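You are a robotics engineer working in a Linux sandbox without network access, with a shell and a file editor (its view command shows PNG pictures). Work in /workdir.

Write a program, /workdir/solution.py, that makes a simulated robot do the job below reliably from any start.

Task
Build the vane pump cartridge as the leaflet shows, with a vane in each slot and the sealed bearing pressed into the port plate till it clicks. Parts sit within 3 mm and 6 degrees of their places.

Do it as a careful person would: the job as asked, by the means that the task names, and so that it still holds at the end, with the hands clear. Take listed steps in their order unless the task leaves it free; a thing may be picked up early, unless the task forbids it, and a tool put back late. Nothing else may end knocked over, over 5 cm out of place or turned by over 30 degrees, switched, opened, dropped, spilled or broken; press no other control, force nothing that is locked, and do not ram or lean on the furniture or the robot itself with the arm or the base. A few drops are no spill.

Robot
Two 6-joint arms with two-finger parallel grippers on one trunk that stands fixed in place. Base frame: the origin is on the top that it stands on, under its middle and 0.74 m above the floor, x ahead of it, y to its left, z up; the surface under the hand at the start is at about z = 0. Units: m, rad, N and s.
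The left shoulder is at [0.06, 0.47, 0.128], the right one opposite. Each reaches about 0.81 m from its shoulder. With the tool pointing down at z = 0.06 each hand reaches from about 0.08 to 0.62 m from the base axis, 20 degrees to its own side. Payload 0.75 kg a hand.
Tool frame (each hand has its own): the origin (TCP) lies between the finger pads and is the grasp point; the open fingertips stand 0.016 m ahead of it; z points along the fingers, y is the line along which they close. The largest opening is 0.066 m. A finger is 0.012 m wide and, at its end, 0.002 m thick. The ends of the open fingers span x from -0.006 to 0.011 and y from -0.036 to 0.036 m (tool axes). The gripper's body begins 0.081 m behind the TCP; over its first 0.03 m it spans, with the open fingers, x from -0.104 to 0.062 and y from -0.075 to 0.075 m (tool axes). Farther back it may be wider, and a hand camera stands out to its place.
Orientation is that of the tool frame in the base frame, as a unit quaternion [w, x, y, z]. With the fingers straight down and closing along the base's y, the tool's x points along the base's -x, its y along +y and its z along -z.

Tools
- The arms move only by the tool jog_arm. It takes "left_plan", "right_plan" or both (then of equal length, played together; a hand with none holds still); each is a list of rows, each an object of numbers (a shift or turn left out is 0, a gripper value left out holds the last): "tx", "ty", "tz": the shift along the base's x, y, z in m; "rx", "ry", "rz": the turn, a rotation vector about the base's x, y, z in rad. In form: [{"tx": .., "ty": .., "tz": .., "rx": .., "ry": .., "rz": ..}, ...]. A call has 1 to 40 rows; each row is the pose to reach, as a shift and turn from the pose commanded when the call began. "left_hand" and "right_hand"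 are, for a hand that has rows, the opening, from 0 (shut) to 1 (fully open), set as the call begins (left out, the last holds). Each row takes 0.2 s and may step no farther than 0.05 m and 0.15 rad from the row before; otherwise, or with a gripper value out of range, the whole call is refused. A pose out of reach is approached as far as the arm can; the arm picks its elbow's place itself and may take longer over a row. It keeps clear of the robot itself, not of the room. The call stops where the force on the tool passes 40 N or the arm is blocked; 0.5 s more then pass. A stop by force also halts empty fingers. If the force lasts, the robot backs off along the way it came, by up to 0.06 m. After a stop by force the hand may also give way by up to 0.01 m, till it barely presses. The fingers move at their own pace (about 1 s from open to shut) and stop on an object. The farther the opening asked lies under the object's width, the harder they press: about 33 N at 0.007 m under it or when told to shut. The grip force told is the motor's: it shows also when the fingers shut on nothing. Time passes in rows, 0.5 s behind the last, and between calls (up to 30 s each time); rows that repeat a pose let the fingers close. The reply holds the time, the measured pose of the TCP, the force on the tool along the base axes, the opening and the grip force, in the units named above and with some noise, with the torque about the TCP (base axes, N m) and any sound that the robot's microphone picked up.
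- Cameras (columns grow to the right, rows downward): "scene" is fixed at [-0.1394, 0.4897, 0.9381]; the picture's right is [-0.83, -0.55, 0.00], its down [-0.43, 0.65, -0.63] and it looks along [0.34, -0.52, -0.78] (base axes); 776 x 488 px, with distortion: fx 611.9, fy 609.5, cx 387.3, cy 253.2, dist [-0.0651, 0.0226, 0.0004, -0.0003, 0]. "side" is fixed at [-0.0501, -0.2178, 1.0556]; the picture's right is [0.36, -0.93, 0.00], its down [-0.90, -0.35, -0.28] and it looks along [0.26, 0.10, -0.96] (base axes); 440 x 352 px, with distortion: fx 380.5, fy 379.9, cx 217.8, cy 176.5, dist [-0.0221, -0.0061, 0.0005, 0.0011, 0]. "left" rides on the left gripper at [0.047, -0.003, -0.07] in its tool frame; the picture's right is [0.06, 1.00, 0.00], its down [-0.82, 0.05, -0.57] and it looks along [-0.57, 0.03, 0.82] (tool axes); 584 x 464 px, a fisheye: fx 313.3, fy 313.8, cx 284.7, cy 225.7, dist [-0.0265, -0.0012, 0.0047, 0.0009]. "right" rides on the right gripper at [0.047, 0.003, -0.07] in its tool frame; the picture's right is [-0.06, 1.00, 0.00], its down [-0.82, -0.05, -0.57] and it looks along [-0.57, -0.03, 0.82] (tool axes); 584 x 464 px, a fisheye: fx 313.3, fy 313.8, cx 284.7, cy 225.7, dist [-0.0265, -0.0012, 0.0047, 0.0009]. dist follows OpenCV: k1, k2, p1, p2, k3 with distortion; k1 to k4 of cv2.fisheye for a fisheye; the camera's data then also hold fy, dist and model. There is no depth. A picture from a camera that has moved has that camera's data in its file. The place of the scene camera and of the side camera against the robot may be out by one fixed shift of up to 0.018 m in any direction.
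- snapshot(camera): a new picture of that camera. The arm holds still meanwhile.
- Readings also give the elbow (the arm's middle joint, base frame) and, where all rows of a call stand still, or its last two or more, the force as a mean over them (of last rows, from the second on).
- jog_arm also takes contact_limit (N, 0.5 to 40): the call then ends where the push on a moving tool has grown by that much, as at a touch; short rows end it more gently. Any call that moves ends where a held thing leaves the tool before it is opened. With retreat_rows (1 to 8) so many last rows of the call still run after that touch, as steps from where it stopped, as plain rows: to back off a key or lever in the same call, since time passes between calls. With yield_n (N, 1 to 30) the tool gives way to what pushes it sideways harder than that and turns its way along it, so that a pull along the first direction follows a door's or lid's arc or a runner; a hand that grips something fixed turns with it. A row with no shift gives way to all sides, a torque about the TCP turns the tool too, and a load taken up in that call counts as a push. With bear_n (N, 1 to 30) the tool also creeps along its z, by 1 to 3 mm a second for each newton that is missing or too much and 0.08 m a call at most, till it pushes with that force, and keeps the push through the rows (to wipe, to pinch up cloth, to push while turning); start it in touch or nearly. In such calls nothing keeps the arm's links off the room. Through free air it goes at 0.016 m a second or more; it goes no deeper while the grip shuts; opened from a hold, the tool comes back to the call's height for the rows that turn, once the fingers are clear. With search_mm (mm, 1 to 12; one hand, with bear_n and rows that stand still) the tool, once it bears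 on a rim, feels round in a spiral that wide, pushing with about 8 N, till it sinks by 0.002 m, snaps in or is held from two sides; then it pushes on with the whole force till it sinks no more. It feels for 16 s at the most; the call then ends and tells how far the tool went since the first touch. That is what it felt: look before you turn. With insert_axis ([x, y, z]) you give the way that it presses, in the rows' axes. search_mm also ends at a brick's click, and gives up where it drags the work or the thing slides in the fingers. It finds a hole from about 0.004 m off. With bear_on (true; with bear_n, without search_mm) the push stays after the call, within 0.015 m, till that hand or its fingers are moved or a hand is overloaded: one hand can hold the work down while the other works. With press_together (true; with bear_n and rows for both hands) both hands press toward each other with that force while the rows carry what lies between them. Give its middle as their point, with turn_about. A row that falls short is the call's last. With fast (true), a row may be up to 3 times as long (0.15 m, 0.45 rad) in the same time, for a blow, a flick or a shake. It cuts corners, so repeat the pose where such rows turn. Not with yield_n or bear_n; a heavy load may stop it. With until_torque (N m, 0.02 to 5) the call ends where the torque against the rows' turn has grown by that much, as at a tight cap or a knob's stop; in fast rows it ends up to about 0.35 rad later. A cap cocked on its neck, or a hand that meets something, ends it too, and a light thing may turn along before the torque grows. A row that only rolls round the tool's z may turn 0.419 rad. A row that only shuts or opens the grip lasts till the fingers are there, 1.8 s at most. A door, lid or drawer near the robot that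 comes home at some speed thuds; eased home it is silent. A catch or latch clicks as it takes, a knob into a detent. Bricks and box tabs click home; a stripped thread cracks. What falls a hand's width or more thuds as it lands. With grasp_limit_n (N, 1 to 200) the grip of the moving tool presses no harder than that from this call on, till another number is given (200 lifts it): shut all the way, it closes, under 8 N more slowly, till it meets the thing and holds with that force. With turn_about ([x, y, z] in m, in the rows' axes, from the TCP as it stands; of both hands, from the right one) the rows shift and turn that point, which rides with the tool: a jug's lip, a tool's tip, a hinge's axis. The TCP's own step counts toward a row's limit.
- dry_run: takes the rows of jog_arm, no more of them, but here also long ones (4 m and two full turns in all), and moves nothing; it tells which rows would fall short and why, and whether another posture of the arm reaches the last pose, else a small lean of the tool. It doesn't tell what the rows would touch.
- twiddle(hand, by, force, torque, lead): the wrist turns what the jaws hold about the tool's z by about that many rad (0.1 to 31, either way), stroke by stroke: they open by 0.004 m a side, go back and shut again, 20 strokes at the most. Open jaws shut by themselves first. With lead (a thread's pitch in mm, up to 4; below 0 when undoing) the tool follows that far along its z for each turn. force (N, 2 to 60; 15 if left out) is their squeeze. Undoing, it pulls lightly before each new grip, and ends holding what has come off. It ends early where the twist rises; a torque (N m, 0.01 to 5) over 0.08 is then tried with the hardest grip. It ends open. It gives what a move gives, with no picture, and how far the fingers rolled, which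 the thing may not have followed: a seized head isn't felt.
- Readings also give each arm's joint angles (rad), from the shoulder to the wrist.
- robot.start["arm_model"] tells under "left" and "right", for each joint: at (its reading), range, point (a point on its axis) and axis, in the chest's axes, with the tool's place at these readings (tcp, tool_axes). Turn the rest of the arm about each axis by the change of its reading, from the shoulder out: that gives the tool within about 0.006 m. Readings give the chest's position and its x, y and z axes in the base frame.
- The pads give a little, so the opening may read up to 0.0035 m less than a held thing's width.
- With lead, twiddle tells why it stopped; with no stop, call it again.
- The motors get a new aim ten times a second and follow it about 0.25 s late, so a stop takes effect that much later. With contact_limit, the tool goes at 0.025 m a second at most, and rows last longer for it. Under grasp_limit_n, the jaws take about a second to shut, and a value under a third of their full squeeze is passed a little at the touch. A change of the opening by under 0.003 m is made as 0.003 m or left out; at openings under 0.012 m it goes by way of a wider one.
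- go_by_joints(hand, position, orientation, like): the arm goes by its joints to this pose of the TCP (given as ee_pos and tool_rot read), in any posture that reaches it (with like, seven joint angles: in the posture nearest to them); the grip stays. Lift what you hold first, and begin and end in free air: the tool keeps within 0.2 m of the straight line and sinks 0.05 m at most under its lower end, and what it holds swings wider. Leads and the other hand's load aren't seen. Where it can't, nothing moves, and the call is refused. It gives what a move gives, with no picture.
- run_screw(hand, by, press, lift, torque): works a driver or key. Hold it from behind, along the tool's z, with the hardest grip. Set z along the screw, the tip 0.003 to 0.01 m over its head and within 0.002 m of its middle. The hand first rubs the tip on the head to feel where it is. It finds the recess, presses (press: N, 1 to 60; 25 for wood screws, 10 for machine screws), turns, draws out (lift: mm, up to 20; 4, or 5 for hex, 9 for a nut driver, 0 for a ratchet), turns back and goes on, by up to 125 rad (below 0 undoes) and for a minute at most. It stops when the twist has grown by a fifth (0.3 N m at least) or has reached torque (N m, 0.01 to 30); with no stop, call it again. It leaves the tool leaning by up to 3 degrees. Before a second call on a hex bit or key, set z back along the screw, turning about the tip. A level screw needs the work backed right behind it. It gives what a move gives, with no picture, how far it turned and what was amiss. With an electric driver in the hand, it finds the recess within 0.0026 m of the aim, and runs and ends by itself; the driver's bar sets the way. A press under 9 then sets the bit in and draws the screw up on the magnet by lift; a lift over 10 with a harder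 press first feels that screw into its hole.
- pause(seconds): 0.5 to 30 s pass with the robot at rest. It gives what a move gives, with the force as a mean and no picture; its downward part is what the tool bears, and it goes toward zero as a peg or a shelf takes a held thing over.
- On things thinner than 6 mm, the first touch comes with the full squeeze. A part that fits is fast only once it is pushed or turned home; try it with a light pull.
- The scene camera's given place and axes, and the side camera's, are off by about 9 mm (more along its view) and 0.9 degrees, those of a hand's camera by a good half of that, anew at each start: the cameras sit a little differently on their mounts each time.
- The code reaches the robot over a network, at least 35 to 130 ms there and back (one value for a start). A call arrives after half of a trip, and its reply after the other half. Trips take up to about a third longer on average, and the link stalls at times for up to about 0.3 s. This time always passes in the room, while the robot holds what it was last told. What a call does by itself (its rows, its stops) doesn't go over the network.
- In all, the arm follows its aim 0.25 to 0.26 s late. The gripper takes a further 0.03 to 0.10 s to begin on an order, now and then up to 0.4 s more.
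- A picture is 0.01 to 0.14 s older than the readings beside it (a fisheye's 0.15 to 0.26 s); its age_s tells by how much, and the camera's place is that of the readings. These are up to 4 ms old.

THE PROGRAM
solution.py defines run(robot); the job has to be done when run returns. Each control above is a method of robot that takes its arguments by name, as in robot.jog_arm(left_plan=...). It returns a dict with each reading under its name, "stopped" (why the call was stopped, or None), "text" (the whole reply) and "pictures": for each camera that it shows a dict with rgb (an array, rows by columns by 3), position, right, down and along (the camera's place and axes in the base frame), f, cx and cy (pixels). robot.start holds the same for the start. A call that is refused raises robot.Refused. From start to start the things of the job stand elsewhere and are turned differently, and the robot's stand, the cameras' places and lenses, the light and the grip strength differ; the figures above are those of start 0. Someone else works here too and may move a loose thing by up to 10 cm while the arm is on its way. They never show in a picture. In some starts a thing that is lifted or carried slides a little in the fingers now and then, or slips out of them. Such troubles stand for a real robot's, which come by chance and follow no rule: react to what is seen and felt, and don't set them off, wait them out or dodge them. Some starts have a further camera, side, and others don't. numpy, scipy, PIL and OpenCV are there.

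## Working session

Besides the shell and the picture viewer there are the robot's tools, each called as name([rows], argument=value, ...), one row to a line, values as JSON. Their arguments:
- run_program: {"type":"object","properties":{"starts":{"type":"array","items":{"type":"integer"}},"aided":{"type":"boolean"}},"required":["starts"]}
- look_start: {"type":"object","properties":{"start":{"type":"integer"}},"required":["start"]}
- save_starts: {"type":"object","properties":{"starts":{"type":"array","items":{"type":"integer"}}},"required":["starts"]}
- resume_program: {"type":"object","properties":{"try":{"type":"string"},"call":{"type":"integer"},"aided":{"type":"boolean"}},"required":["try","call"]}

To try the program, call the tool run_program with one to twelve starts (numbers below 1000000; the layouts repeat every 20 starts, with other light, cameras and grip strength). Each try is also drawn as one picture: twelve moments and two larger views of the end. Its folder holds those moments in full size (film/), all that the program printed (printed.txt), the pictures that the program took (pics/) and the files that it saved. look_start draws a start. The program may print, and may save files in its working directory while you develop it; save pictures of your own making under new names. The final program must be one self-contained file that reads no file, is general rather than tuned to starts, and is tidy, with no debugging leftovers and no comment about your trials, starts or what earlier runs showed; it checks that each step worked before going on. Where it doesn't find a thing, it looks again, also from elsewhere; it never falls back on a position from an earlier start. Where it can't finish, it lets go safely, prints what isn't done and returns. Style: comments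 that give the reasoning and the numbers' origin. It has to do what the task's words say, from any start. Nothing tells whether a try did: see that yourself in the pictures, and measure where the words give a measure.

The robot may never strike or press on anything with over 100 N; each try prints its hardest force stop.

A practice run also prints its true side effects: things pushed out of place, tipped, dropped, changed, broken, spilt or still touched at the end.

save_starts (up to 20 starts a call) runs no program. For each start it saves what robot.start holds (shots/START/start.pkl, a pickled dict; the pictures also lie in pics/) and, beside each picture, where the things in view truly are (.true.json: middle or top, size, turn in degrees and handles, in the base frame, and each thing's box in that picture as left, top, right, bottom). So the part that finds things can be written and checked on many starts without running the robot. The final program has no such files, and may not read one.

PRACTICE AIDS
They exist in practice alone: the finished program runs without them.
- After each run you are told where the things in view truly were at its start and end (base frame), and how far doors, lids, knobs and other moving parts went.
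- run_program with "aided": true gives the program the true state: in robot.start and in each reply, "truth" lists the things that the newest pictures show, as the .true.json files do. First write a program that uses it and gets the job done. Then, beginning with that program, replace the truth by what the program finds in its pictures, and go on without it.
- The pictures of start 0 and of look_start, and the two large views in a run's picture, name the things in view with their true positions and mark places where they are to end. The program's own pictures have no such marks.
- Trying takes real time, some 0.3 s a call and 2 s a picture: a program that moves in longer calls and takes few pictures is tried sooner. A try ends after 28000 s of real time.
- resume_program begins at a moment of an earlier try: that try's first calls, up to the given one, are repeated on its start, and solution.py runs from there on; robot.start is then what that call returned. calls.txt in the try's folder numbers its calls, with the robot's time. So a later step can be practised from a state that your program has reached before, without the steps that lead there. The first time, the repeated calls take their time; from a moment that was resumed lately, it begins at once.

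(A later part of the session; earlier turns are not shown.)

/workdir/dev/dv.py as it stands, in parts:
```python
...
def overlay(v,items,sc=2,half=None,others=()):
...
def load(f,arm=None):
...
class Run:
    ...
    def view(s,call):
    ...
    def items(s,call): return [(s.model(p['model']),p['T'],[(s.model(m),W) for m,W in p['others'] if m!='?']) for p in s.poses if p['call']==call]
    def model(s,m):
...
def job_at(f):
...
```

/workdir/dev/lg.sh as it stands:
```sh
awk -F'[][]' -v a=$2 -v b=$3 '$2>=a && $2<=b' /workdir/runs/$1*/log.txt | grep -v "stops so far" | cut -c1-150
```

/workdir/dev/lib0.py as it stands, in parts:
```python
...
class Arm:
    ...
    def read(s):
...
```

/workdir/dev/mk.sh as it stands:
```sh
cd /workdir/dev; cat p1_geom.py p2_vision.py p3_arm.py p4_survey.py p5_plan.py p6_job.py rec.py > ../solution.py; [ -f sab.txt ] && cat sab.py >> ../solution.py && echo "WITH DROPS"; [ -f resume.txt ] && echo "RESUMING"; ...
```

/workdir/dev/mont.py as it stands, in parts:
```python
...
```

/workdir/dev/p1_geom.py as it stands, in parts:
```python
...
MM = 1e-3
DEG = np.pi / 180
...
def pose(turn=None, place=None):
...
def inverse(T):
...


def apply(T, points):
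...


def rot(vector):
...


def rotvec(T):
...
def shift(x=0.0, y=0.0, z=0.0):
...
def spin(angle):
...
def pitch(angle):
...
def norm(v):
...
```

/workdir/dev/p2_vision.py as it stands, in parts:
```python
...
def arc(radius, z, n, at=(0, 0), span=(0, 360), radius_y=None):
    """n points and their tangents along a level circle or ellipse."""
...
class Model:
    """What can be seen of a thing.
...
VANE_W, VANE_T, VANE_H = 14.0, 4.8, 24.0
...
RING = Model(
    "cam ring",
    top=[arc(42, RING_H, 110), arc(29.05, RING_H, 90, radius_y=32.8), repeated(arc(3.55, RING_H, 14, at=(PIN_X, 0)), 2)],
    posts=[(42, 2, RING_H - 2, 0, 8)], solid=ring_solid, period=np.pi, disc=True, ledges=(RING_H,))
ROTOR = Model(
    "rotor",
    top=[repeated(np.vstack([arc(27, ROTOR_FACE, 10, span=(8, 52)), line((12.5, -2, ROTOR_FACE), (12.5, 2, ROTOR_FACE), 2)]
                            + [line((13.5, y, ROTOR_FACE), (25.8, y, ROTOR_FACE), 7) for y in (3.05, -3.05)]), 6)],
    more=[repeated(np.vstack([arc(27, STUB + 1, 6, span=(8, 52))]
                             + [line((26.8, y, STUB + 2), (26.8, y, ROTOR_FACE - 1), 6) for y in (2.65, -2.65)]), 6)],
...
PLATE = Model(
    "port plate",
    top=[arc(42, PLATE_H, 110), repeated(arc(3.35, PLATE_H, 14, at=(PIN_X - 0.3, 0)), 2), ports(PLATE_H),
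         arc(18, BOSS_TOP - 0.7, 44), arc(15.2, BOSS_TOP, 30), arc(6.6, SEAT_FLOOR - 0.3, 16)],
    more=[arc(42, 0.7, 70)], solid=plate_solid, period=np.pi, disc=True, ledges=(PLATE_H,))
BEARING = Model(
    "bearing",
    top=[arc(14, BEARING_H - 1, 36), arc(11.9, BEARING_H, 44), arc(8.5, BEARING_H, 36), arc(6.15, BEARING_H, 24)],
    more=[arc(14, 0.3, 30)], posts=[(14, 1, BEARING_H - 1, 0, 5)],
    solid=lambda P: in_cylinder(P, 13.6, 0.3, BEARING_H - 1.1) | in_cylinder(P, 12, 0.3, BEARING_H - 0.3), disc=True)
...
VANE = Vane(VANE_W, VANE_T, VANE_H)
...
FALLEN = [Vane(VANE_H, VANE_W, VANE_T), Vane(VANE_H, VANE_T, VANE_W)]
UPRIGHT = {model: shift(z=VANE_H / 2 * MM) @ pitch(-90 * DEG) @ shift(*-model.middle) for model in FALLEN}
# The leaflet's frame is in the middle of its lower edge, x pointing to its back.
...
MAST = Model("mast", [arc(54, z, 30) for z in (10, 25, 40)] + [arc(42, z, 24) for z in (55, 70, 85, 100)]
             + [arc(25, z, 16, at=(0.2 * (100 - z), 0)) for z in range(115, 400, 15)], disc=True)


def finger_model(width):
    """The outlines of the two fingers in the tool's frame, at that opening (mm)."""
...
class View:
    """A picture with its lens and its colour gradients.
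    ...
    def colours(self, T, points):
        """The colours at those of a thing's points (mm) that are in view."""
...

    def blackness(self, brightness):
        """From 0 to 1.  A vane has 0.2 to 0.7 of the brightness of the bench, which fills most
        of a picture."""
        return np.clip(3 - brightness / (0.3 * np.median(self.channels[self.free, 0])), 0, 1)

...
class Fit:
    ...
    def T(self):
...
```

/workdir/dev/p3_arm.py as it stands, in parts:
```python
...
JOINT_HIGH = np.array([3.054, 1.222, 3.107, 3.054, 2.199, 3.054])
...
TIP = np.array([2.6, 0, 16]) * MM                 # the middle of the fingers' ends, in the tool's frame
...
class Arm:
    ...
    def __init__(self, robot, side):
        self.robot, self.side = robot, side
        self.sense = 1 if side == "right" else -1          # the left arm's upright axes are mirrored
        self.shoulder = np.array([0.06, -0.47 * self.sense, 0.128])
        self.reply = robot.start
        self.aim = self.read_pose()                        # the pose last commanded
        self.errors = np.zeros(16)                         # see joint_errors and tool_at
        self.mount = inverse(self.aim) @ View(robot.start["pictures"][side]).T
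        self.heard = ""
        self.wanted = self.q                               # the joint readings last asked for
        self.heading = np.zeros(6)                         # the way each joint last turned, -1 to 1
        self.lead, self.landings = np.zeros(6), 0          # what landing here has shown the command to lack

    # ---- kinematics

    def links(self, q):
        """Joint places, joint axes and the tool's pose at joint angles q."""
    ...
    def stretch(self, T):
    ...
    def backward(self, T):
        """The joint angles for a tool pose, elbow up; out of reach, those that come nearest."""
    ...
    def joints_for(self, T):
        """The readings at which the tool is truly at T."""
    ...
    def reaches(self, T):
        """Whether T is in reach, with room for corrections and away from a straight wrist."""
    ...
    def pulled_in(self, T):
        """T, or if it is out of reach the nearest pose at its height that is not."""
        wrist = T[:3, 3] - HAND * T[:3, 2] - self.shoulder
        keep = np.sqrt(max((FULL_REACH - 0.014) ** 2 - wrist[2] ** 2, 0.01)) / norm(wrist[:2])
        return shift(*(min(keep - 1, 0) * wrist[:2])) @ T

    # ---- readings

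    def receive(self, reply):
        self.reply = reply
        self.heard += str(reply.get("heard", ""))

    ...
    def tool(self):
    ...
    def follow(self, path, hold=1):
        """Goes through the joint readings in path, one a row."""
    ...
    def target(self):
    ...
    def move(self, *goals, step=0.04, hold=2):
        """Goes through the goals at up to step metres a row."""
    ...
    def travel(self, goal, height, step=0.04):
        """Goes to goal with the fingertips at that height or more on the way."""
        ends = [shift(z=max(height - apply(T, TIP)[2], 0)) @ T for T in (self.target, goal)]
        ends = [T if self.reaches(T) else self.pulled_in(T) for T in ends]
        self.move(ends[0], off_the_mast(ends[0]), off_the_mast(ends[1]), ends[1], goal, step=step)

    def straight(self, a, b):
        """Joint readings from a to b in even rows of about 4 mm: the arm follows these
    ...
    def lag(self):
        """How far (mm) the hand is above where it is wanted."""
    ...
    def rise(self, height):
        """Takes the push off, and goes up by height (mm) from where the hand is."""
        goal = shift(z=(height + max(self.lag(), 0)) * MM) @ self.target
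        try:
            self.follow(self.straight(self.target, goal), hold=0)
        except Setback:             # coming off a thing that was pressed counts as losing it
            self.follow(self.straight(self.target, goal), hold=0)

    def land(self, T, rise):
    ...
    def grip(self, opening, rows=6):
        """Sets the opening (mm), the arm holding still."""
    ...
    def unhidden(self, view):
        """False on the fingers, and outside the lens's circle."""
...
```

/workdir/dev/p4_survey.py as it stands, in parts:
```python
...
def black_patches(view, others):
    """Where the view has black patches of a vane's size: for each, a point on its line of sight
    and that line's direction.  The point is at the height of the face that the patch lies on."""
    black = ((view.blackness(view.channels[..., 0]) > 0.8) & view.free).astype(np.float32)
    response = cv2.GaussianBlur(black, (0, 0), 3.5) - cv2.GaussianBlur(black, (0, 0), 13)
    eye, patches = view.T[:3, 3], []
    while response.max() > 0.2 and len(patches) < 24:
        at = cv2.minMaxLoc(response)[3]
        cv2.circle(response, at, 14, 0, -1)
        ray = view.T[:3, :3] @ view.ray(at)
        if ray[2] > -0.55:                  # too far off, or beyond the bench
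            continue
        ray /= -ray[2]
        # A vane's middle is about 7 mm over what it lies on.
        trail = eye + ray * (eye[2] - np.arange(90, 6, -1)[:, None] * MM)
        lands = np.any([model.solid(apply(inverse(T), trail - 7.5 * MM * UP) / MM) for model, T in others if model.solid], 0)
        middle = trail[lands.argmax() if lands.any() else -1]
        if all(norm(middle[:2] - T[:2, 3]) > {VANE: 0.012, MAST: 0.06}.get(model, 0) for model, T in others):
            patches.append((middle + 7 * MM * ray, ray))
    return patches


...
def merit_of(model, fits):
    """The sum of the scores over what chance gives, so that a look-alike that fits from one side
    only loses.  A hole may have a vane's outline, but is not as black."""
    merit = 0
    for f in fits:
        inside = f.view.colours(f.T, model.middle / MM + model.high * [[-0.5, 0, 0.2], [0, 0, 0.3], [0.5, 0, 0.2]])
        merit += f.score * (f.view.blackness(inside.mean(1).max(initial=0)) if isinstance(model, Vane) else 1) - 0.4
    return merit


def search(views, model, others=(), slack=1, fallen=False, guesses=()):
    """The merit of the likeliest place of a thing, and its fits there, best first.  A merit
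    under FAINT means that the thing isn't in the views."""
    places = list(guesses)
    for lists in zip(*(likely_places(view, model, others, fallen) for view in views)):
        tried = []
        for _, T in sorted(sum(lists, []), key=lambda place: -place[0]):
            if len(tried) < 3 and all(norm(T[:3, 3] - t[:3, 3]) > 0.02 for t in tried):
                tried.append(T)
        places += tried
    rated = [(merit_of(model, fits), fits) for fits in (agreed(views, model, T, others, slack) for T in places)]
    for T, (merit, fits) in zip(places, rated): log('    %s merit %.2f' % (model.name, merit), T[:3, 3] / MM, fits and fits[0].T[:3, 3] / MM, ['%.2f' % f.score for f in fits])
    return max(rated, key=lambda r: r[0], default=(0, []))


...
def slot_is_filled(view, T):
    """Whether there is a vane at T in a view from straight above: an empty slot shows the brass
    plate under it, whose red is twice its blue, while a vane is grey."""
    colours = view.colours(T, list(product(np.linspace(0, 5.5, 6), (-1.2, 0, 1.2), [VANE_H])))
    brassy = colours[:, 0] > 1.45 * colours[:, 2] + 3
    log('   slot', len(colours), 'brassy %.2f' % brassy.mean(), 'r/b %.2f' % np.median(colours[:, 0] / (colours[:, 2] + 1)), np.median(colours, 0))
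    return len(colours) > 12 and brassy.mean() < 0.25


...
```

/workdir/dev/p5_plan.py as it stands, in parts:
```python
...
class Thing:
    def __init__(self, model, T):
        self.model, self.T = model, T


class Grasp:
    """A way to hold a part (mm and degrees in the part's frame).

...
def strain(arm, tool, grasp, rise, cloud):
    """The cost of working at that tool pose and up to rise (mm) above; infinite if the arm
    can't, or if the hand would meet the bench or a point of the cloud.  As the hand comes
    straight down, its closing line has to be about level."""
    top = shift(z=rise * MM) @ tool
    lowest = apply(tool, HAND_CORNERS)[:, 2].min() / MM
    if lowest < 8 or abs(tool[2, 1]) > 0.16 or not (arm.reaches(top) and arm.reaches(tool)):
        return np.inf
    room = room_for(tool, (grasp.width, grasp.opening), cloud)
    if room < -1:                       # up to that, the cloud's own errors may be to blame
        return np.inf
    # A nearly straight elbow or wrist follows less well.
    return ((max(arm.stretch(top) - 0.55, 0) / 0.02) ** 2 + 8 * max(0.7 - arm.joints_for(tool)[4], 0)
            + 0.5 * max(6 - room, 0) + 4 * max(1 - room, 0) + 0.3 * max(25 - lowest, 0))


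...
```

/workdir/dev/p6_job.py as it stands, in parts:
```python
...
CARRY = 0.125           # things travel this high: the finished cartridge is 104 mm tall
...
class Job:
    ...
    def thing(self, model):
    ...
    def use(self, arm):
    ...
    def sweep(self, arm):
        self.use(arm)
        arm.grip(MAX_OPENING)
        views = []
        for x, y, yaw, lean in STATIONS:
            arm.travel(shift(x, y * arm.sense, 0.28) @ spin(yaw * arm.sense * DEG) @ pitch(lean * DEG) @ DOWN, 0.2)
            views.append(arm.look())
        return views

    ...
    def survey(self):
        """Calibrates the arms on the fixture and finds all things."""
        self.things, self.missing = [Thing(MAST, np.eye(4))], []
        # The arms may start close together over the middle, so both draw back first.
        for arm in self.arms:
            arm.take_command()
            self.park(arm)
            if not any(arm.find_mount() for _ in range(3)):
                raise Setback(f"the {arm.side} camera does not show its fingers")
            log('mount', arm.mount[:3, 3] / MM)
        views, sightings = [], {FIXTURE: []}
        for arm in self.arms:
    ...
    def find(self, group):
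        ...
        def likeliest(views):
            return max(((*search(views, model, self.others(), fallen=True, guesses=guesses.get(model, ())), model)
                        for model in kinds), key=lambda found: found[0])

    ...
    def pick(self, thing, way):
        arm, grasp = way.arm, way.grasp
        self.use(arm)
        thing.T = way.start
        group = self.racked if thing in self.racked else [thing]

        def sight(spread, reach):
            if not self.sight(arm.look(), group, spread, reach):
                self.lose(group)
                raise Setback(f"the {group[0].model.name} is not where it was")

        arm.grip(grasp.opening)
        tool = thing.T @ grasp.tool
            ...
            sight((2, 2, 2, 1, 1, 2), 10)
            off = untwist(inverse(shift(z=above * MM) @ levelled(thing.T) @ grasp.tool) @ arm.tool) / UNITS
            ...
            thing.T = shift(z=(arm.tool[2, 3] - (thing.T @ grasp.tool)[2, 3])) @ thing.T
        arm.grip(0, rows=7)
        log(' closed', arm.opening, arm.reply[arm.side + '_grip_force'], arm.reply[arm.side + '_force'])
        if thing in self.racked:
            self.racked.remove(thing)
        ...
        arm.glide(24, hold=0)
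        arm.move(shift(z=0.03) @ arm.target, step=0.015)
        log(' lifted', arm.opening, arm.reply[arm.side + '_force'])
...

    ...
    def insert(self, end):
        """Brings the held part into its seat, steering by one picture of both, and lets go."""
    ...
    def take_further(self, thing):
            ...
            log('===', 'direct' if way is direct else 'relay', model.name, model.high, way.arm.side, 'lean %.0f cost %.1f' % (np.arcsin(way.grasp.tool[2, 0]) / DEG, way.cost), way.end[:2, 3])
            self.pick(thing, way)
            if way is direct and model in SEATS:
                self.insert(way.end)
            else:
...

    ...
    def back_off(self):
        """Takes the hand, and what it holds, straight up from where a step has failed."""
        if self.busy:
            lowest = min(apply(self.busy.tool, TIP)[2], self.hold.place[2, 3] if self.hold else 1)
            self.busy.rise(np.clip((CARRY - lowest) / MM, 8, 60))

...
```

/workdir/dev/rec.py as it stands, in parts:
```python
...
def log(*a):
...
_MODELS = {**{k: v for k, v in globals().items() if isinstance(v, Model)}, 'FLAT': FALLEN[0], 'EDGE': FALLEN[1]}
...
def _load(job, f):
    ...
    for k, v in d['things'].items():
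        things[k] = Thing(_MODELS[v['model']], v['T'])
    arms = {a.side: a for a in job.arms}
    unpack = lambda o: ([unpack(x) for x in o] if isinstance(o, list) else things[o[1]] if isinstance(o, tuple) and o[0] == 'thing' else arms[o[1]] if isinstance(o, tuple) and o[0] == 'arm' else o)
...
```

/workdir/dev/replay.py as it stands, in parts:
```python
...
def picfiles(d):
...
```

```bash
cd /workdir/dev; grep "merit" ../runs/024_start45/log.txt | head -24 | cut -c1-150; python3 see.py 024_start45 197 3 60 1; cp /tmp/a.png /tmp/b.png; python3 - <<'E'
import sys; sys.path.insert(0,'/workdir/dev')
from replay import picfiles
import cv2,numpy as np
PF=picfiles('/workdir/runs/024_start45'); ks=sorted(PF)[2:10]; print(ks)
ims=[cv2.resize(cv2.rotate(cv2.imread(PF[k]),cv2.ROTATE_180),None,fx=.6,fy=.6,interpolation=cv2.INTER_AREA) for k in ks[:4]]
b=cv2.resize(cv2.imread('/tmp/b.png'),ims[0].shape[1::-1])
cv2.imwrite('/tmp/a.png',np.vstack([np.hstack(ims[:3]),np.hstack([ims[3],b,b*0])]))
E
```

```text
[15]     fixture merit 1.84 [ 221.1  -106.35    0.  ] [ 219.57 -104.86   -3.65] ['0.90', '0.86', '0.85', '0.82']
[15]     fixture merit -0.07 [  21.6  -152.85    0.  ] [ -12.84 -139.55  -26.66] ['0.37', '0.36']
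[15]     fixture merit 1.84 [219.9  -62.84   0.  ] [ 219.57 -104.86   -3.65] ['0.90', '0.86', '0.85', '0.82']
[34]     fixture merit 1.44 [ 236.26 -107.46    0.  ] [ 232.1  -108.14    4.92] ['0.90', '0.88', '0.87']
[34]     fixture merit 1.45 [237.73 -80.71   0.  ] [ 232.1  -108.14    4.92] ['0.90', '0.88', '0.88']
[34]     fixture merit -0.21 [100.07 459.18   0.  ] [ 98.03 462.13  -2.56] ['0.19']
[43]     vane rack merit 1.16 [ 205.92 -320.29    0.  ] [ 204.36 -319.5    -1.21] ['0.99', '0.97']
[43]     vane rack merit 0.85 [ 187.91 -294.79    0.  ] [ 201.86 -311.73   -2.88] ['0.86', '0.79']
[43]     vane rack merit 1.10 [ 221.2  -340.15    0.  ] [ 206.59 -319.96    2.86] ['0.97', '0.93']
[43]     rotor block merit 2.23 [270.89 186.6    0.  ] [270.24 188.1   -0.23] ['0.99', '0.97', '0.96', '0.92']
[43]     rotor block merit -0.04 [  18.89 -144.9     0.  ] [  19.86 -144.99    3.84] ['0.36']
[43]     rotor block merit -0.17 [382.65 -76.59   0.  ] [372.34 -73.99   5.94] ['0.38', '0.37', '0.35', '0.33']
[43]     port plate merit 0.45 [  14.39 -144.9     0.  ] [  15.01 -144.97    0.72] ['0.85']
[43]     port plate merit 0.46 [378.15 -70.59   0.  ] [382.02 -76.43  13.35] ['0.59', '0.54', '0.47', '0.46']
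[43]     port plate merit -0.02 [384.15 -97.59   0.  ] [378.25 -74.66   2.54] ['0.44', '0.40', '0.39', '0.34']
[43]     cam ring merit 1.88 [380.39 -77.4    0.  ] [381.68 -76.73  -3.61] ['0.93', '0.88', '0.87', '0.80']
[43]     cam ring merit 0.41 [  27.89 -144.9     0.  ] [  19.68 -148.    -12.65] ['0.63', '0.59']
[43]     cam ring merit 0.36 [373.65 -52.59   0.  ] [381.28 -71.51  -7.4 ] ['0.57', '0.56', '0.48', '0.34']
[43]     rotor merit 1.37 [384.15 191.91   0.  ] [383.4  190.91  -4.14] ['0.78', '0.78', '0.75', '0.66']
[43]     rotor merit -0.06 [  42.89 -132.9     0.  ] [  38.35 -134.97    2.03] ['0.34']
[43]     rotor merit 0.28 [376.24 224.22   0.  ] [380.92 197.6    2.35] ['0.75', '0.68', '0.23', '0.22']
[43]     rotor merit 1.15 [396.15 172.41   2.8 ] [390.89 185.59 -10.07] ['0.75', '0.74', '0.64', '0.61']
[43]     rotor merit -0.63 [204.14  20.91   2.8 ] [196.6    8.66  -2.47] ['0.39', '0.36', '0.14', '0.08']
[43]     rotor merit -0.08 [  27.89 -114.9     2.8 ] [  23.67 -123.57   -1.89] ['0.32']
[9, 11, 13, 15, 18, 20, 22, 24]
```

View /tmp/a.png

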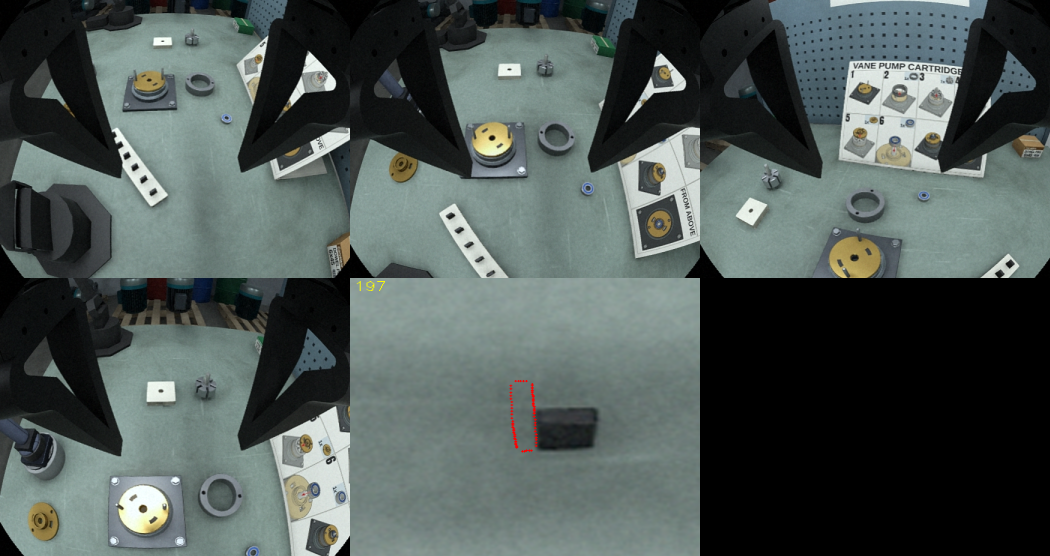

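```bash
cd /workdir/dev; sh lg.sh 024_start45 43 60 | tail -n +22 | cut -c1-150 | head -40; cat > t46.py <<'E'
from dv import *
R=Run('024_start45')
print(sorted({p['call'] for p in R.poses})[:20])
E
python3 t46.py; cat replay.py | head -60; cat t22.py | head -40
```

```text
[43]     bearing merit 0.09 [  14.39 -144.9     0.  ] [  15.96 -144.51    5.57] ['0.49']
[43]     bearing merit -0.40 [395.74 216.72   0.  ] [382.41 202.29   0.32] ['0.00']
[43] calibrated 25 rms 0.94 prior 7.6
[43] mast [0. 0. 0. 0. 0. 0.]
[43] fixture [237.68 -97.86   0.     0.     0.     0.74]
[43] leaflet [ 530. -164.    0.    0.    0.    0.]
[43] vane rack [ 206.31 -318.8     0.      0.      0.    125.51]
[43] rotor block [269.1  189.06   0.     0.     0.     0.75]
[43] cam ring [379.76 -75.43   0.     0.     0.   168.66]
[43] rotor [383.4  190.91  -4.14   0.     0.    31.05]
[43] bearing [ 434.52 -200.99   -5.78    0.      0.     -0.  ]
[51]     port plate merit 0.18 [382.02 -76.43  13.35] [378.42 -74.69  19.86] ['0.51', '0.49', '0.38']
[51]     port plate merit -0.36 [382.02 -76.43   0.  ] [379.76 -73.05  15.5 ] ['0.38', '0.26', '0.20']
[51]     port plate merit -0.23 [ 420.46 -198.87    0.  ] [ 434.35 -203.41   -5.64] ['0.17']
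[51]     port plate merit -0.20 [ 493.96 -221.37    0.  ] [ 496.4  -223.05   -0.07] ['0.20']
[51]     port plate merit -0.32 [504.8   23.13   0.  ] [505.37  23.61  -0.35] ['0.31', '0.17']
[51]     port plate merit 0.32 [378.05 -76.64  24.  ] [378.39 -74.75  20.05] ['0.56', '0.52', '0.44']
[51]     port plate merit 0.39 [240.46 -99.87  46.  ] [239.96 -98.68  46.68] ['0.68', '0.51']
[51]     port plate merit -0.53 [ 288.05 -129.14   83.  ] [ 275.13 -123.06   88.21] ['0.26', '0.21', '0.20']
[58]     port plate merit 0.09 [382.02 -76.43  13.35] [378.42 -74.69  19.86] ['0.51', '0.40', '0.39', '0.39']
[58]     port plate merit -0.13 [382.02 -76.43   0.  ] [378.06 -74.83  -2.25] ['0.43', '0.38', '0.26']
[58]     port plate merit 0.97 [  13.  -143.9    0. ] [  13.54 -143.68    0.73] ['0.90', '0.87']
[58]     port plate merit -0.35 [ 420.46 -200.29    0.  ] [ 422.62 -201.17   -4.28] ['0.27', '0.18']
[58]     port plate merit 0.74 [  37.  -146.9    0. ] [  13.94 -144.12    0.6 ] ['0.87', '0.67']
[58]     port plate merit 0.27 [378.05 -76.64  24.  ] [378.4  -74.78  20.13] ['0.57', '0.44', '0.43', '0.43']
[58]     port plate merit 1.04 [ 235.96 -101.29   46.  ] [237.74 -97.52  39.74] ['0.68', '0.66', '0.65', '0.64']
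[58]     port plate merit -0.45 [ 254.5 -109.4   83. ] [ 238.56 -109.19   78.65] ['0.32', '0.27', '0.16']
[58] === found port plate [41.98 42.   19.  ] merit 1.04 [237.74 -97.52  39.74  -1.19  -0.28   0.34]
[58] === direct cam ring [41.98 42.   24.  ] right lean 0 cost 2.1 [ 0.24 -0.1 ]
[49, 54, 56, 58, 61, 63, 65, 69, 71, 73, 75, 77, 88, 93, 95, 97, 101, 103, 105, 107]
import glob,pickle,cv2
def picfiles(d):
    start,calls=pickle.load(open(d+'/rec.pkl','rb'))
    fs=sorted([f for f in glob.glob(d+'/pics/*.png') if not f.split('/')[-1].startswith('000_')],key=lambda f:int(f.split('/')[-1].split('_')[0]))
    ks=[k+1 for k,c in enumerate(calls) if c[0]=='snapshot']
    fs=fs[len(fs)-len(ks):]
    return dict(zip(ks,fs))
def aims(d,A):
    """per call: side, list of commanded poses, reply"""
    import numpy as np
    from dv import pose,rot,Rotation
    start,calls=pickle.load(open(d+'/rec.pkl','rb')); aim={}; out={}
    for k,(n,kw,r) in enumerate(calls):
        if n=='go_by_joints':
            w,x,y,z=kw['orientation']; aim[kw['hand']]=pose(Rotation.from_quat([x,y,z,w]).as_matrix(),kw['position'])
        if n=='jog_arm':
            s='left' if 'left_plan' in kw else 'right'
            rows=[pose(rot([p['rx'],p['ry'],p['rz']])@aim[s][:3,:3],aim[s][:3,3]+[p['tx'],p['ty'],p['tz']]) for p in kw[s+'_plan']]
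            aim[s]=rows[-1]; out[k+1]=(s,rows,r)
    return out
from dv import *
import dv,sys
from t21 import tposes,RUNS
R0.start=start(0)
NAMES={RING:'ring',ROTOR:'rotor',PLATE:'plate',BEARING:'bearing',RACK:'rack',BLOCK:'block',FIXTURE:'fixture'}
def do(d,verbose):
    dv.log=print if verbose else (lambda *a:None)
    arms=[Arm(R0,s) for s in ('right','left')]; views=[]; fits=[]; t=time.time()
    for a in arms:
        sw=[load(f'../runs/{d}/sweep_{a.side}{k}.pkl',a) for k in range(4)]; views+=sw
        v=sw[3]; T=v.plan().search(FIXTURE,np.eye(4),1)[0][1]
        T=fit_best(v,FIXTURE,guesses_round(FIXTURE,T),(20,20,20,6,6,6),12).T
        for v in sw[1:]+[load(f'../runs/{d}/cal_{a.side}{k}.pkl',a) for k in range(4)]:
            f=fit_best(v,FIXTURE,[T],(20,20,20,6,6,6),60); f=fit(v,FIXTURE,f.T,(20,20,20,6,6,6),reach=10); f.view=v
            if f.score>.6: fits.append(f)
    S={FIXTURE:fits}; P=calibrate(arms,S)
    def redo():
        for v in {f.view for fs in S.values() for f in fs}|set(views):
            new=v.arm.tool_at(v.q)@v.arm.mount
            for fs in S.values():
                for f in fs:
                    if f.view is v: f.T=new@inverse(v.T)@f.T
            v.T=new; v._plan=None
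    redo(); tp=tposes(int(d.split('start')[1])); print(d,len(fits),P[FIXTURE][:2,3]/MM,'%.2f'%(yaw_of(P[FIXTURE])/DEG),'%.1fs'%(time.time()-t))
    found={}
    for m in (RACK,BLOCK,PLATE,RING,ROTOR,BEARING):
        dv.log(NAMES[m]); fs=search(views,m,list(P.items()))
        if fs:
            P[m]=fs[0].T; found[m]=fs
            if m not in (ROTOR,BEARING): S[m]=[f for f in fs if f.score>.6]
    P1=dict(P); P.update(calibrate(arms,{m:f for m,f in S.items() if f})); S.update(found); redo()
    for m in (RACK,BLOCK,PLATE,RING,ROTOR,BEARING):
        if m not in found: print('   MISSING',NAMES[m]); continue
        T=found[m][0].T if m in (ROTOR,BEARING) else P[m]
        c=apply(T,[0,0,.036 if m is ROTOR else 0])
        print('   %-8s'%NAMES[m],' '.join('%.2f'%f.score for f in found[m]),(c[:2]-tp[m][:2,3])/MM if m in tp else '', 'yaw %.1f'%(wrap(yaw_of(T)-yaw_of(tp[m]),m.period or 1e-9)/DEG) if m in tp else '','tilt %.1f z %.1f'%(tilt_of(found[m][0].T)/DEG,found[m][0].T[2,3]/MM))
    print('   fixture',P[FIXTURE][:2,3]/MM,'%.2f'%(yaw_of(P[FIXTURE])/DEG),'%.1fs'%(time.time()-t))
if __name__=='__main__':
    for d in (sys.argv[1:] or RUNS): do(d,len(sys.argv)>1)
```

```bash
cd /workdir/dev; cat > t47.py <<'E'
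from dv import *
S={}
for d in sorted(glob.glob('/workdir/runs/02[2-4]_*')):
    R=Run(d.split('/')[-1]); 
    j=job_at(d+'/state_43.pkl') if os.path.exists(d+'/state_43.pkl') else None
    if j is None: continue
    arms={a.side:a for a in j.arms}
    for c in sorted(R.PF):
        if c>43 or c<9: continue
        side=R.calls[c-1][1]['camera']; a=arms[side]; a.reply=R.calls[c-2][2]
        pic=dict(R.calls[c-1][2]['pictures'][side]); pic['rgb']=cv2.imread(R.PF[c])[...,::-1].copy()
        v=View(pic); v.opening=a.opening; v.T=a.tool@a.mount; v.free=a.unhidden(v)
        for t in j.things:
            if t.model in (PLATE,RING,BEARING,ROTOR) and norm(v.T[:3,3]-t.T[:3,3])<.55:
                col=v.colours(t.T,t.model.top[:,:3]*[.85,.85,1])
                if len(col)>.5*len(t.model.top): S.setdefault(t.model.name,{}).setdefault(d[-11:],[]).append([(col[:,0]>k*col[:,2]+3).mean() for k in (1.45,1.25)])
for k,v in S.items():
    a=np.vstack(list(v.values())); print(k,len(a),np.percentile(a[:,0],[0,5,25,50,95,100]),np.percentile(a[:,1],[0,5,25,50,95,100]))
R=Run('024_start45'); j=job_at(R.d+'/state_43.pkl'); a=j.arms[0]; a.reply=R.calls[7][2]
pic=dict(R.calls[8][2]['pictures']['right']); pic['rgb']=cv2.imread(R.PF[9])[...,::-1].copy(); v=View(pic); v.T=a.tool@a.mount
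M=Model('f',[arc(100,0,40),arc(100,20,40),arc(70,20,30),arc(70,80,30),arc(55,150,30)])
cv2.imwrite('/tmp/a.png',cv2.rotate(overlay(v,[(M,shift(.06,-.47))],sc=2),cv2.ROTATE_180)[400:,:600])
E
python3 t47.py; python3 rd.py 024_start40 134 137; python3 -c "
import pickle
s,c=pickle.load(open('/workdir/runs/024_start40/rec.pkl','rb')); print(c[135][2]['text'][:700])"
```

```text
bearing 110 [0. 0. 0. 0. 0. 0.] [0.   0.   0.   0.   0.   0.03]
port plate 157 [0.03 0.92 0.96 0.98 1.   1.  ] [0.11 0.95 0.98 1.   1.   1.  ]
cam ring 154 [0.   0.   0.   0.   0.   0.02] [0.   0.   0.   0.   0.   0.03]
rotor 116 [0.   0.   0.   0.   0.   0.04] [0.   0.   0.   0.   0.   0.07]
134 right jog_arm {} (22, array([  72.58, -158.36,  -20.52])) [ 150.  -433.6  149.5] [1.8, 1.0, 2.3] 0.0128 [-37.42 -38.51   0.   147.09  25.33 101.71  38.1 ]
136 right jog_arm {} (23, array([ -23.65,   91.94, -102.85])) [ 142.3 -405.3  124.6] [3.1, -4.3, 1.8] 0.0128 [-29.22 -42.12   0.   153.79  28.99  95.23  44.18]
137 right go_by_joints {} None [ 141.8 -405.5  123.9] [1.4, -0.9, 3.2] 0.0128 [-29.11 -42.12   0.   153.91  28.99  95.12  44.18]
clock: 327.0
left_ee_pos: [0.3042, 0.4705, 0.2738]
left_tool_rot: [0.011, -0.033, 0.999, 0.002]
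left_force: [0.9, -0.2, 0.8]
left_ft_torque: [-0.02, 0.01, 0.04]
left_grip_width: 0.0659
left_grip_force: 0.0
left_joint angles: [0.002, -0.382, 0.0, 1.803, -0.005, 1.698, 0.066]
left_elbow: [0.0032, 0.47, 0.4289]
right_ee_pos: [0.1423, -0.4053, 0.1246]
right_tool_rot: [-0.256, 0.591, 0.734, 0.215]
right_force: [3.1, -4.3, 1.8]
right_ft_torque: [0.04, 0.09, 0.17]
right_grip_width: 0.0128
right_grip_force: 0.1
right_joint angles: [-0.51, -0.735, 0.0, 2.684, 0.506, 1.662, 0.771]
right_elbow: [-0.0771, -0.3941, 0.3908]
right hand out of reach, approached as far as the arm can: row 4 (row 4: the arm w
```

View /tmp/a.png

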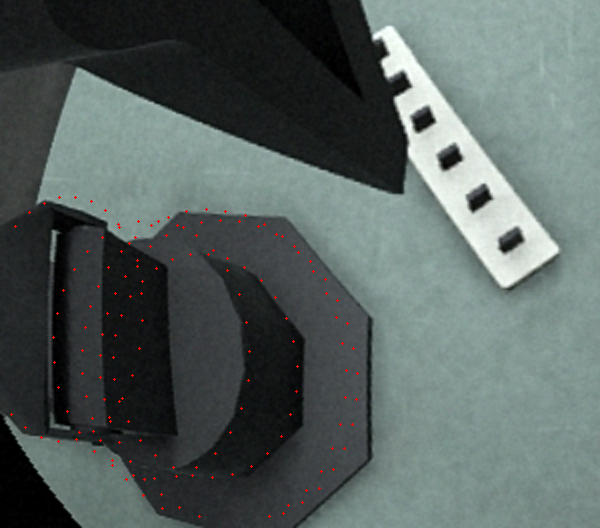

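```bash
cd /workdir/dev; python3 - <<'E'
def sub(f,*pairs):
    s=open(f).read()
    for a,b in pairs:
        assert s.count(a)==1,(f,a,s.count(a))
        s=s.replace(a,b)
    open(f,'w').write(s)
sub('p2_vision.py',
("""UPRIGHT = {model: shift(z=VANE_H / 2 * MM) @ pitch(-90 * DEG) @ shift(*-model.middle) for model in FALLEN}""",
"""UPRIGHT = {model: shift(z=VANE_H / 2 * MM) @ spin(yaw * DEG) @ pitch(-90 * DEG) @ shift(*-model.middle)
           for model, yaw in zip(FALLEN, (90, 0))}"""),
("""for z in range(115, 400, 15)], disc=True)
""","""for z in range(115, 400, 15)], disc=True)
# And the foot of each arm, with the turret on it.
FOOT = Model("foot", [arc(108, 5, 60)] + [arc(70, z, 36) for z in range(20, 170, 15)], disc=True)
"""),
("""    def blackness(self, brightness):""","""    def brassiness(self, T, points):
        \"\"\"The share of those points that show brass.  Its red is twice its blue, while the
        bench and all other things are about grey.\"\"\"
        colours = self.colours(T, points)
        return float((colours[:, 0] > 1.45 * colours[:, 2] + 3).sum()) / max(len(colours), 1)

    def blackness(self, brightness):"""))
sub('p3_arm.py',
("""        self.lead, self.landings = np.zeros(6), 0          # what landing here has shown the command to lack
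""","""        self.lead, self.landings = np.zeros(6), 0          # what landing here has shown the command to lack
        self.intent, self.snags = self.aim, []             # where it is to work, and where that has failed
"""),
("""        \"\"\"T, or if it is out of reach the nearest pose at its height that is not.\"\"\"
        wrist =""","""        \"\"\"T, or if it is out of reach the nearest pose at its height that is not.\"\"\"
        for _ in range(3):              # the wrist bends only so far
            q = self.backward(T)
            T = pose(rot(min(JOINT_HIGH[4] - 0.12 - q[4], 0) * self.links(q)[1][4]) @ T[:3, :3], T[:3, 3])
        wrist ="""),
("""        return shift(*(min(keep - 1, 0) * wrist[:2])) @ T
""","""        return shift(*(min(keep - 1, 0) * wrist[:2])) @ T

    def raised(self, T, height):
        \"\"\"T, higher by that much (m), as far as the arm can.\"\"\"
        T = shift(z=height) @ T
        return T if self.reaches(T) else self.pulled_in(T)
"""),
("""        ends = [shift(z=max(height - apply(T, TIP)[2], 0)) @ T for T in (self.target, goal)]
        ends = [T if self.reaches(T) else self.pulled_in(T) for T in ends]
""","""        ends = [self.raised(T, max(height - apply(T, TIP)[2], 0)) for T in (self.target, goal)]
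"""),
("""        goal = shift(z=(height + max(self.lag(), 0)) * MM) @ self.target
        try:
            self.follow(self.straight(self.target, goal), hold=0)
        except Setback:             # coming off a thing that was pressed counts as losing it
            self.follow(self.straight(self.target, goal), hold=0)
""","""        top = self.target[2, 3] + (height + max(self.lag(), 0)) * MM

        def go():
            way = top - self.target[2, 3]
            self.follow([self.joints_for(self.raised(self.target, z)) for z in np.linspace(0, way, max(round(way / 0.004), 1) + 1)[1:]], hold=0)

        try:
            go()
        except Setback:             # coming off a thing that was pressed counts as losing it
            go()
"""))
sub('p4_survey.py',
("""{VANE: 0.012, MAST: 0.06}""","""{VANE: 0.012, MAST: 0.06, FOOT: 0.11}"""),
("""    only loses.  A hole may have a vane's outline, but is not as black.\"\"\"
    merit = 0
    for f in fits:
        inside = f.view.colours(f.T, model.middle / MM + model.high * [[-0.5, 0, 0.2], [0, 0, 0.3], [0.5, 0, 0.2]])
        merit += f.score * (f.view.blackness(inside.mean(1).max(initial=0)) if isinstance(model, Vane) else 1) - 0.4
    return merit
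""","""    only loses.  A hole may have a vane's outline, but is not as black; the ring, the plate and
    the bearing have outlines in common, but only the plate is brass.\"\"\"
    merit = 0
    for f in fits:
        colour = 1
        if isinstance(model, Vane):
            inside = f.view.colours(f.T, model.middle / MM + model.high * [[-0.5, 0, 0.2], [0, 0, 0.3], [0.5, 0, 0.2]])
            colour = f.view.blackness(inside.mean(1).max(initial=0))
        elif model.disc and (f.view.brassiness(f.T, model.top[:, :3] * [0.85, 0.85, 1]) > 0.6) != (model is PLATE):
            colour = 0.5
        merit += colour * f.score - 0.4
    return merit
"""),
("""    for T, (merit, fits) in zip(places, rated): log(""","""    # A fit that has left the height of its guess by more than the arm can err has found something else.
    rated = [(merit if fits and abs((fits[0].T - T)[2, 3]) < 0.018 * slack else 0, fits) for T, (merit, fits) in zip(places, rated)]
    for T, (merit, fits) in zip(places, rated): log("""),
("""    plate under it, whose red is twice its blue, while a vane is grey.\"\"\"
    colours = view.colours(T, list(product(np.linspace(0, 5.5, 6), (-1.2, 0, 1.2), [VANE_H])))
    brassy = colours[:, 0] > 1.45 * colours[:, 2] + 3
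    log('   slot', len(colours), 'brassy %.2f' % brassy.mean(), 'r/b %.2f' % np.median(colours[:, 0] / (colours[:, 2] + 1)), np.median(colours, 0))
    return len(colours) > 12 and brassy.mean() < 0.25
""","""    plate under it.\"\"\"
    points = list(product(np.linspace(0, 5.5, 6), (-1.2, 0, 1.2), [VANE_H]))
    log('   slot', len(view.colours(T, points)), 'brassy %.2f' % view.brassiness(T, points))
    return len(view.colours(T, points)) > 12 and view.brassiness(T, points) < 0.25
"""))
sub('p5_plan.py',
("""        self.model, self.T = model, T


class Grasp""","""        self.model, self.T = model, T
        self.handled = False            # once it has been in the fingers, it may have fallen anywhere


class Grasp"""),
("""    # A nearly straight elbow or wrist follows less well.
    return ((max(arm.stretch(top) - 0.55, 0) / 0.02) ** 2 + 8 * max(0.7 - arm.joints_for(tool)[4], 0)
            + 0.5 * max(6 - room, 0) + 4 * max(1 - room, 0) + 0.3 * max(25 - lowest, 0))
""","""    # A nearly straight elbow or wrist follows less well, and what has failed may fail again.
    snags = sum(norm((T - tool)[:3, 3]) < 0.02 and norm(rotvec(inverse(T) @ tool)) < 20 * DEG for T in arm.snags)
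    return ((max(arm.stretch(top) - 0.55, 0) / 0.02) ** 2 + 8 * max(0.7 - arm.joints_for(tool)[4], 0)
            + 0.5 * max(6 - room, 0) + 4 * max(1 - room, 0) + 0.3 * max(25 - lowest, 0) + 3 * snags ** 2)
"""))
sub('p6_job.py',
("""        self.things, self.missing = [Thing(MAST, np.eye(4))], []
""","""        self.things = [Thing(MAST, np.eye(4))] + [Thing(FOOT, shift(*arm.shoulder[:2])) for arm in self.arms]
        self.missing = []
"""),
("""fallen=True, guesses=""","""fallen=thing.handled, guesses="""),
("""        thing.T = way.start
""","""        thing.T, arm.intent = way.start, way.start @ grasp.tool
"""),
("""        arm.grip(0, rows=7)
        log(' closed'""","""        arm.grip(0, rows=7)
        thing.handled = True
        log(' closed'"""),
("""        arm.move(shift(z=0.03) @ arm.target, step=0.015)""","""        arm.move(arm.raised(arm.target, 0.03), step=0.015)"""),
("""            self.pick(thing, way)
            if way""","""            self.pick(thing, way)
            way.arm.intent = way.end @ way.grasp.tool
            if way"""),
("""        self.use(arm)
        arm.grip(grasp.opening)
        arm.travel(shift(z=0.035) @ thing.T @ grasp.tool, CARRY)""","""        self.use(arm)
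        arm.intent = thing.T @ grasp.tool
        arm.grip(grasp.opening)
        arm.travel(shift(z=0.035) @ arm.intent, CARRY)"""),
("""        if self.busy:
            lowest =""","""        if self.busy:
            self.busy.snags.append(self.busy.intent)
            lowest ="""))
sub('rec.py',("""        things[k] = Thing(_MODELS[v['model']], v['T'])
""","""        things[k] = Thing(_MODELS[v['model']], v['T']); things[k].handled = v.get('handled', False)
"""))
E
grep -n "stack\b\|self.things\[" p6_job.py | head -5; sh mk.sh
```

```text
109:        self.stack = []                 # of these, the fixture and what is seated on it
120:        return np.vstack([np.empty((0, 3))] + [apply(T, model.cloud) for model, T in self.others(*but)])
123:        return free_spots(thing.model, [t for t in self.things if t is not thing], self.stack[0].T[:3, 3])
227:        self.stack = [fixture]
280:        turning = self.stack[2:]
WITH DROPS
```

run_program(starts=[40,41,43,45], aided=true)

```text
start 40: the program ran to its end; ended at 1329 s after 581 calls; force stops 0; side effects: none; picture: runs/025_start40/film.png
truly, at the start (base frame, m): cam ring middle [0.161, 0.188, 0.012], turned 87.0 degrees; slotted rotor middle [0.391, 0.188, 0.036], turned 44.0 degrees; carbon vane middle [0.204, -0.12, 0.016], turned -30.0 degrees; carbon vane middle [0.188, -0.148, 0.016], turned -30.0 degrees; carbon vane middle [0.172, -0.175, 0.016], turned -30.0 degrees; carbon vane middle [0.156, -0.203, 0.016], turned -30.0 degrees; carbon vane middle [0.14, -0.231, 0.016], turned -30.0 degrees; carbon vane middle [0.124, -0.258, 0.016], turned -30.0 degrees; port plate middle [0.358, -0.176, 0.01], turned 64.0 degrees; sealed bearing middle [0.343, -0.375, 0.005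], turned -66.0 degrees; leaflet middle [0.565, -0.081, 0.133], turned -92.0 degrees; vane rack middle [0.164, -0.189, 0.006], turned -120.0 degrees; rotor block middle [0.27, 0.285, 0.008], turned -90.0 degrees; dowel pins carton middle [0.68, -0.52, 0.025], turned -85.0 degrees
truly, at the end (base frame, m): cam ring middle [0.235, 0.0, 0.058], turned -90.0 degrees; slotted rotor middle [0.235, 0.0, 0.068], turned -150.0 degrees; carbon vane middle [0.252, 0.01, 0.058], turned -150.0 degrees; carbon vane middle [0.235, -0.02, 0.058], turned 90.0 degrees; carbon vane middle [0.252, -0.01, 0.058], turned 150.0 degrees; carbon vane middle [0.217, -0.01, 0.058], turned 30.0 degrees; carbon vane middle [0.235, 0.019, 0.058], turned -90.0 degrees; carbon vane middle [0.218, 0.01, 0.058], turned 150.0 degrees; port plate middle [0.235, 0.0, 0.08], turned 90.0 degrees; sealed bearing middle [0.235, 0.0, 0.09], turned 115.0 degrees; rotor block middle [0.27, 0.285, 0.008], turned -90.0 degrees; vane rack middle [0.164, -0.198, 0.006], turned -109.0 degrees
Setback: dropped on purpose
Setback: dropped on purpose
Setback: dropped on purpose
Setback: the vane rack is not where it was
Setback: the fingers have missed the vane
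Done: all parts are seen in their seats, and the bearing has clicked home.

start 41: the program ran to its end; ended at 1323 s after 585 calls; force stops 0; side effects: none; picture: runs/025_start41/film.png
truly, at the start (base frame, m): cam ring middle [0.343, 0.204, 0.012], turned -156.0 degrees; slotted rotor middle [0.184, 0.051, 0.036], turned -18.0 degrees; carbon vane middle [0.271, -0.125, 0.016], turned -11.0 degrees; carbon vane middle [0.265, -0.156, 0.016], turned -11.0 degrees; carbon vane middle [0.259, -0.188, 0.016], turned -11.0 degrees; carbon vane middle [0.252, -0.219, 0.016], turned -11.0 degrees; carbon vane middle [0.246, -0.25, 0.016], turned -11.0 degrees; carbon vane middle [0.239, -0.282, 0.016], turned -11.0 degrees; port plate middle [0.376, -0.09, 0.01], turned 80.0 degrees; sealed bearing middle [0.424, -0.331, 0.005], turned 16.0 degrees; vane rack middle [0.255, -0.203, 0.006], turned -101.0 degrees; leaflet middle [0.627, 0.144, 0.133], turned -88.0 degrees; rotor block middle [0.32, 0.335, 0.008], turned -90.0 degrees
truly, at the end (base frame, m): cam ring middle [0.285, 0.05, 0.058], turned -90.0 degrees; slotted rotor middle [0.285, 0.05, 0.068], turned 150.0 degrees; port plate middle [0.285, 0.05, 0.08], turned 90.0 degrees; sealed bearing middle [0.285, 0.05, 0.09], turned -165.0 degrees; rotor block middle [0.32, 0.335, 0.008], turned -90.0 degrees; vane rack middle [0.253, -0.211, 0.006], turned -102.0 degrees
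Setback: dropped on purpose
Setback: dropped on purpose
Setback: dropped on purpose
Done: all parts are seen in their seats, and the bearing has clicked home.

start 43: the program ran to its end; ended at 1242 s after 529 calls; force stops 0; side effects: none; picture: runs/025_start43/film.png
truly, at the start (base frame, m): cam ring middle [0.381, 0.166, 0.012], turned 141.0 degrees; slotted rotor middle [0.091, 0.033, 0.036], turned -7.0 degrees; carbon vane middle [0.195, -0.137, 0.016], turned 24.0 degrees; carbon vane middle [0.208, -0.167, 0.016], turned 24.0 degrees; carbon vane middle [0.221, -0.196, 0.016], turned 24.0 degrees; carbon vane middle [0.234, -0.225, 0.016], turned 24.0 degrees; carbon vane middle [0.247, -0.254, 0.016], turned 24.0 degrees; carbon vane middle [0.26, -0.284, 0.016], turned 24.0 degrees; port plate middle [0.399, -0.033, 0.01], turned -155.0 degrees; sealed bearing middle [0.107, -0.203, 0.005], turned 42.0 degrees; vane rack middle [0.227, -0.211, 0.006], turned -66.0 degrees; leaflet middle [0.587, 0.106, 0.133], turned -92.0 degrees; rotor block middle [0.27, 0.285, 0.008], turned -90.0 degrees
truly, at the end (base frame, m): cam ring middle [0.235, 0.0, 0.058], turned 90.0 degrees; slotted rotor middle [0.235, 0.0, 0.068], turned 152.0 degrees; carbon vane middle [0.251, 0.01, 0.058], turned -148.0 degrees; carbon vane middle [0.236, -0.022, 0.058], turned -88.0 degrees; carbon vane middle [0.234, 0.02, 0.058], turned 92.0 degrees; carbon vane middle [0.253, -0.01, 0.058], turned 152.0 degrees; carbon vane middle [0.218, -0.01, 0.058], turned -148.0 degrees; carbon vane middle [0.217, 0.01, 0.058], turned 152.0 degrees; port plate middle [0.235, 0.0, 0.08], turned 90.0 degrees; sealed bearing middle [0.235, 0.0, 0.09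], turned 41.0 degrees; rotor block middle [0.27, 0.285, 0.008], turned -90.0 degrees; vane rack middle [0.224, -0.212, 0.006], turned -66.0 degrees
Setback: dropped on purpose
Setback: dropped on purpose
Setback: dropped on purpose
Done: all parts are seen in their seats, and the bearing has clicked home.

start 45: the program ran to its end; ended at 1104 s after 495 calls; force stops 0; side effects: none; picture: runs/025_start45/film.png
truly, at the start (base frame, m): cam ring middle [0.376, -0.079, 0.012], turned -102.0 degrees; slotted rotor middle [0.382, 0.189, 0.036], turned 91.0 degrees; carbon vane middle [0.155, -0.253, 0.016], turned 35.0 degrees; carbon vane middle [0.174, -0.28, 0.016], turned 35.0 degrees; carbon vane middle [0.192, -0.306, 0.016], turned 35.0 degrees; carbon vane middle [0.21, -0.332, 0.016], turned 35.0 degrees; carbon vane middle [0.228, -0.358, 0.016], turned 35.0 degrees; carbon vane middle [0.246, -0.385, 0.016], turned 35.0 degrees; port plate middle [0.012, -0.143, 0.01], turned -44.0 degrees; sealed bearing middle [0.427, -0.205, 0.005], turned -154.0 degrees; vane rack middle [0.201, -0.319, 0.006], turned -55.0 degrees; rotor block middle [0.27, 0.185, 0.008], turned -90.0 degrees; leaflet middle [0.616, -0.17, 0.133], turned -92.0 degrees
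truly, at the end (base frame, m): cam ring middle [0.235, -0.1, 0.058], turned 90.0 degrees; slotted rotor middle [0.235, -0.1, 0.068], turned 31.0 degrees; carbon vane middle [0.235, -0.12, 0.058], turned 90.0 degrees; carbon vane middle [0.234, -0.079, 0.058], turned -89.0 degrees; carbon vane middle [0.252, -0.11, 0.058], turned 151.0 degrees; carbon vane middle [0.217, -0.11, 0.058], turned 30.0 degrees; carbon vane middle [0.252, -0.09, 0.058], turned -150.0 degrees; carbon vane middle [0.217, -0.089, 0.058], turned 150.0 degrees; port plate middle [0.235, -0.1, 0.08], turned 90.0 degrees; sealed bearing middle [0.235, -0.1, 0.09], turned -154.0 degrees; vane rack middle [0.2, -0.32, 0.006], turned -54.0 degrees; rotor block middle [0.27, 0.185, 0.008], turned -90.0 degrees
Setback: dropped on purpose
Setback: dropped on purpose
Done: all parts are seen in their seats, and the bearing has clicked home.
```

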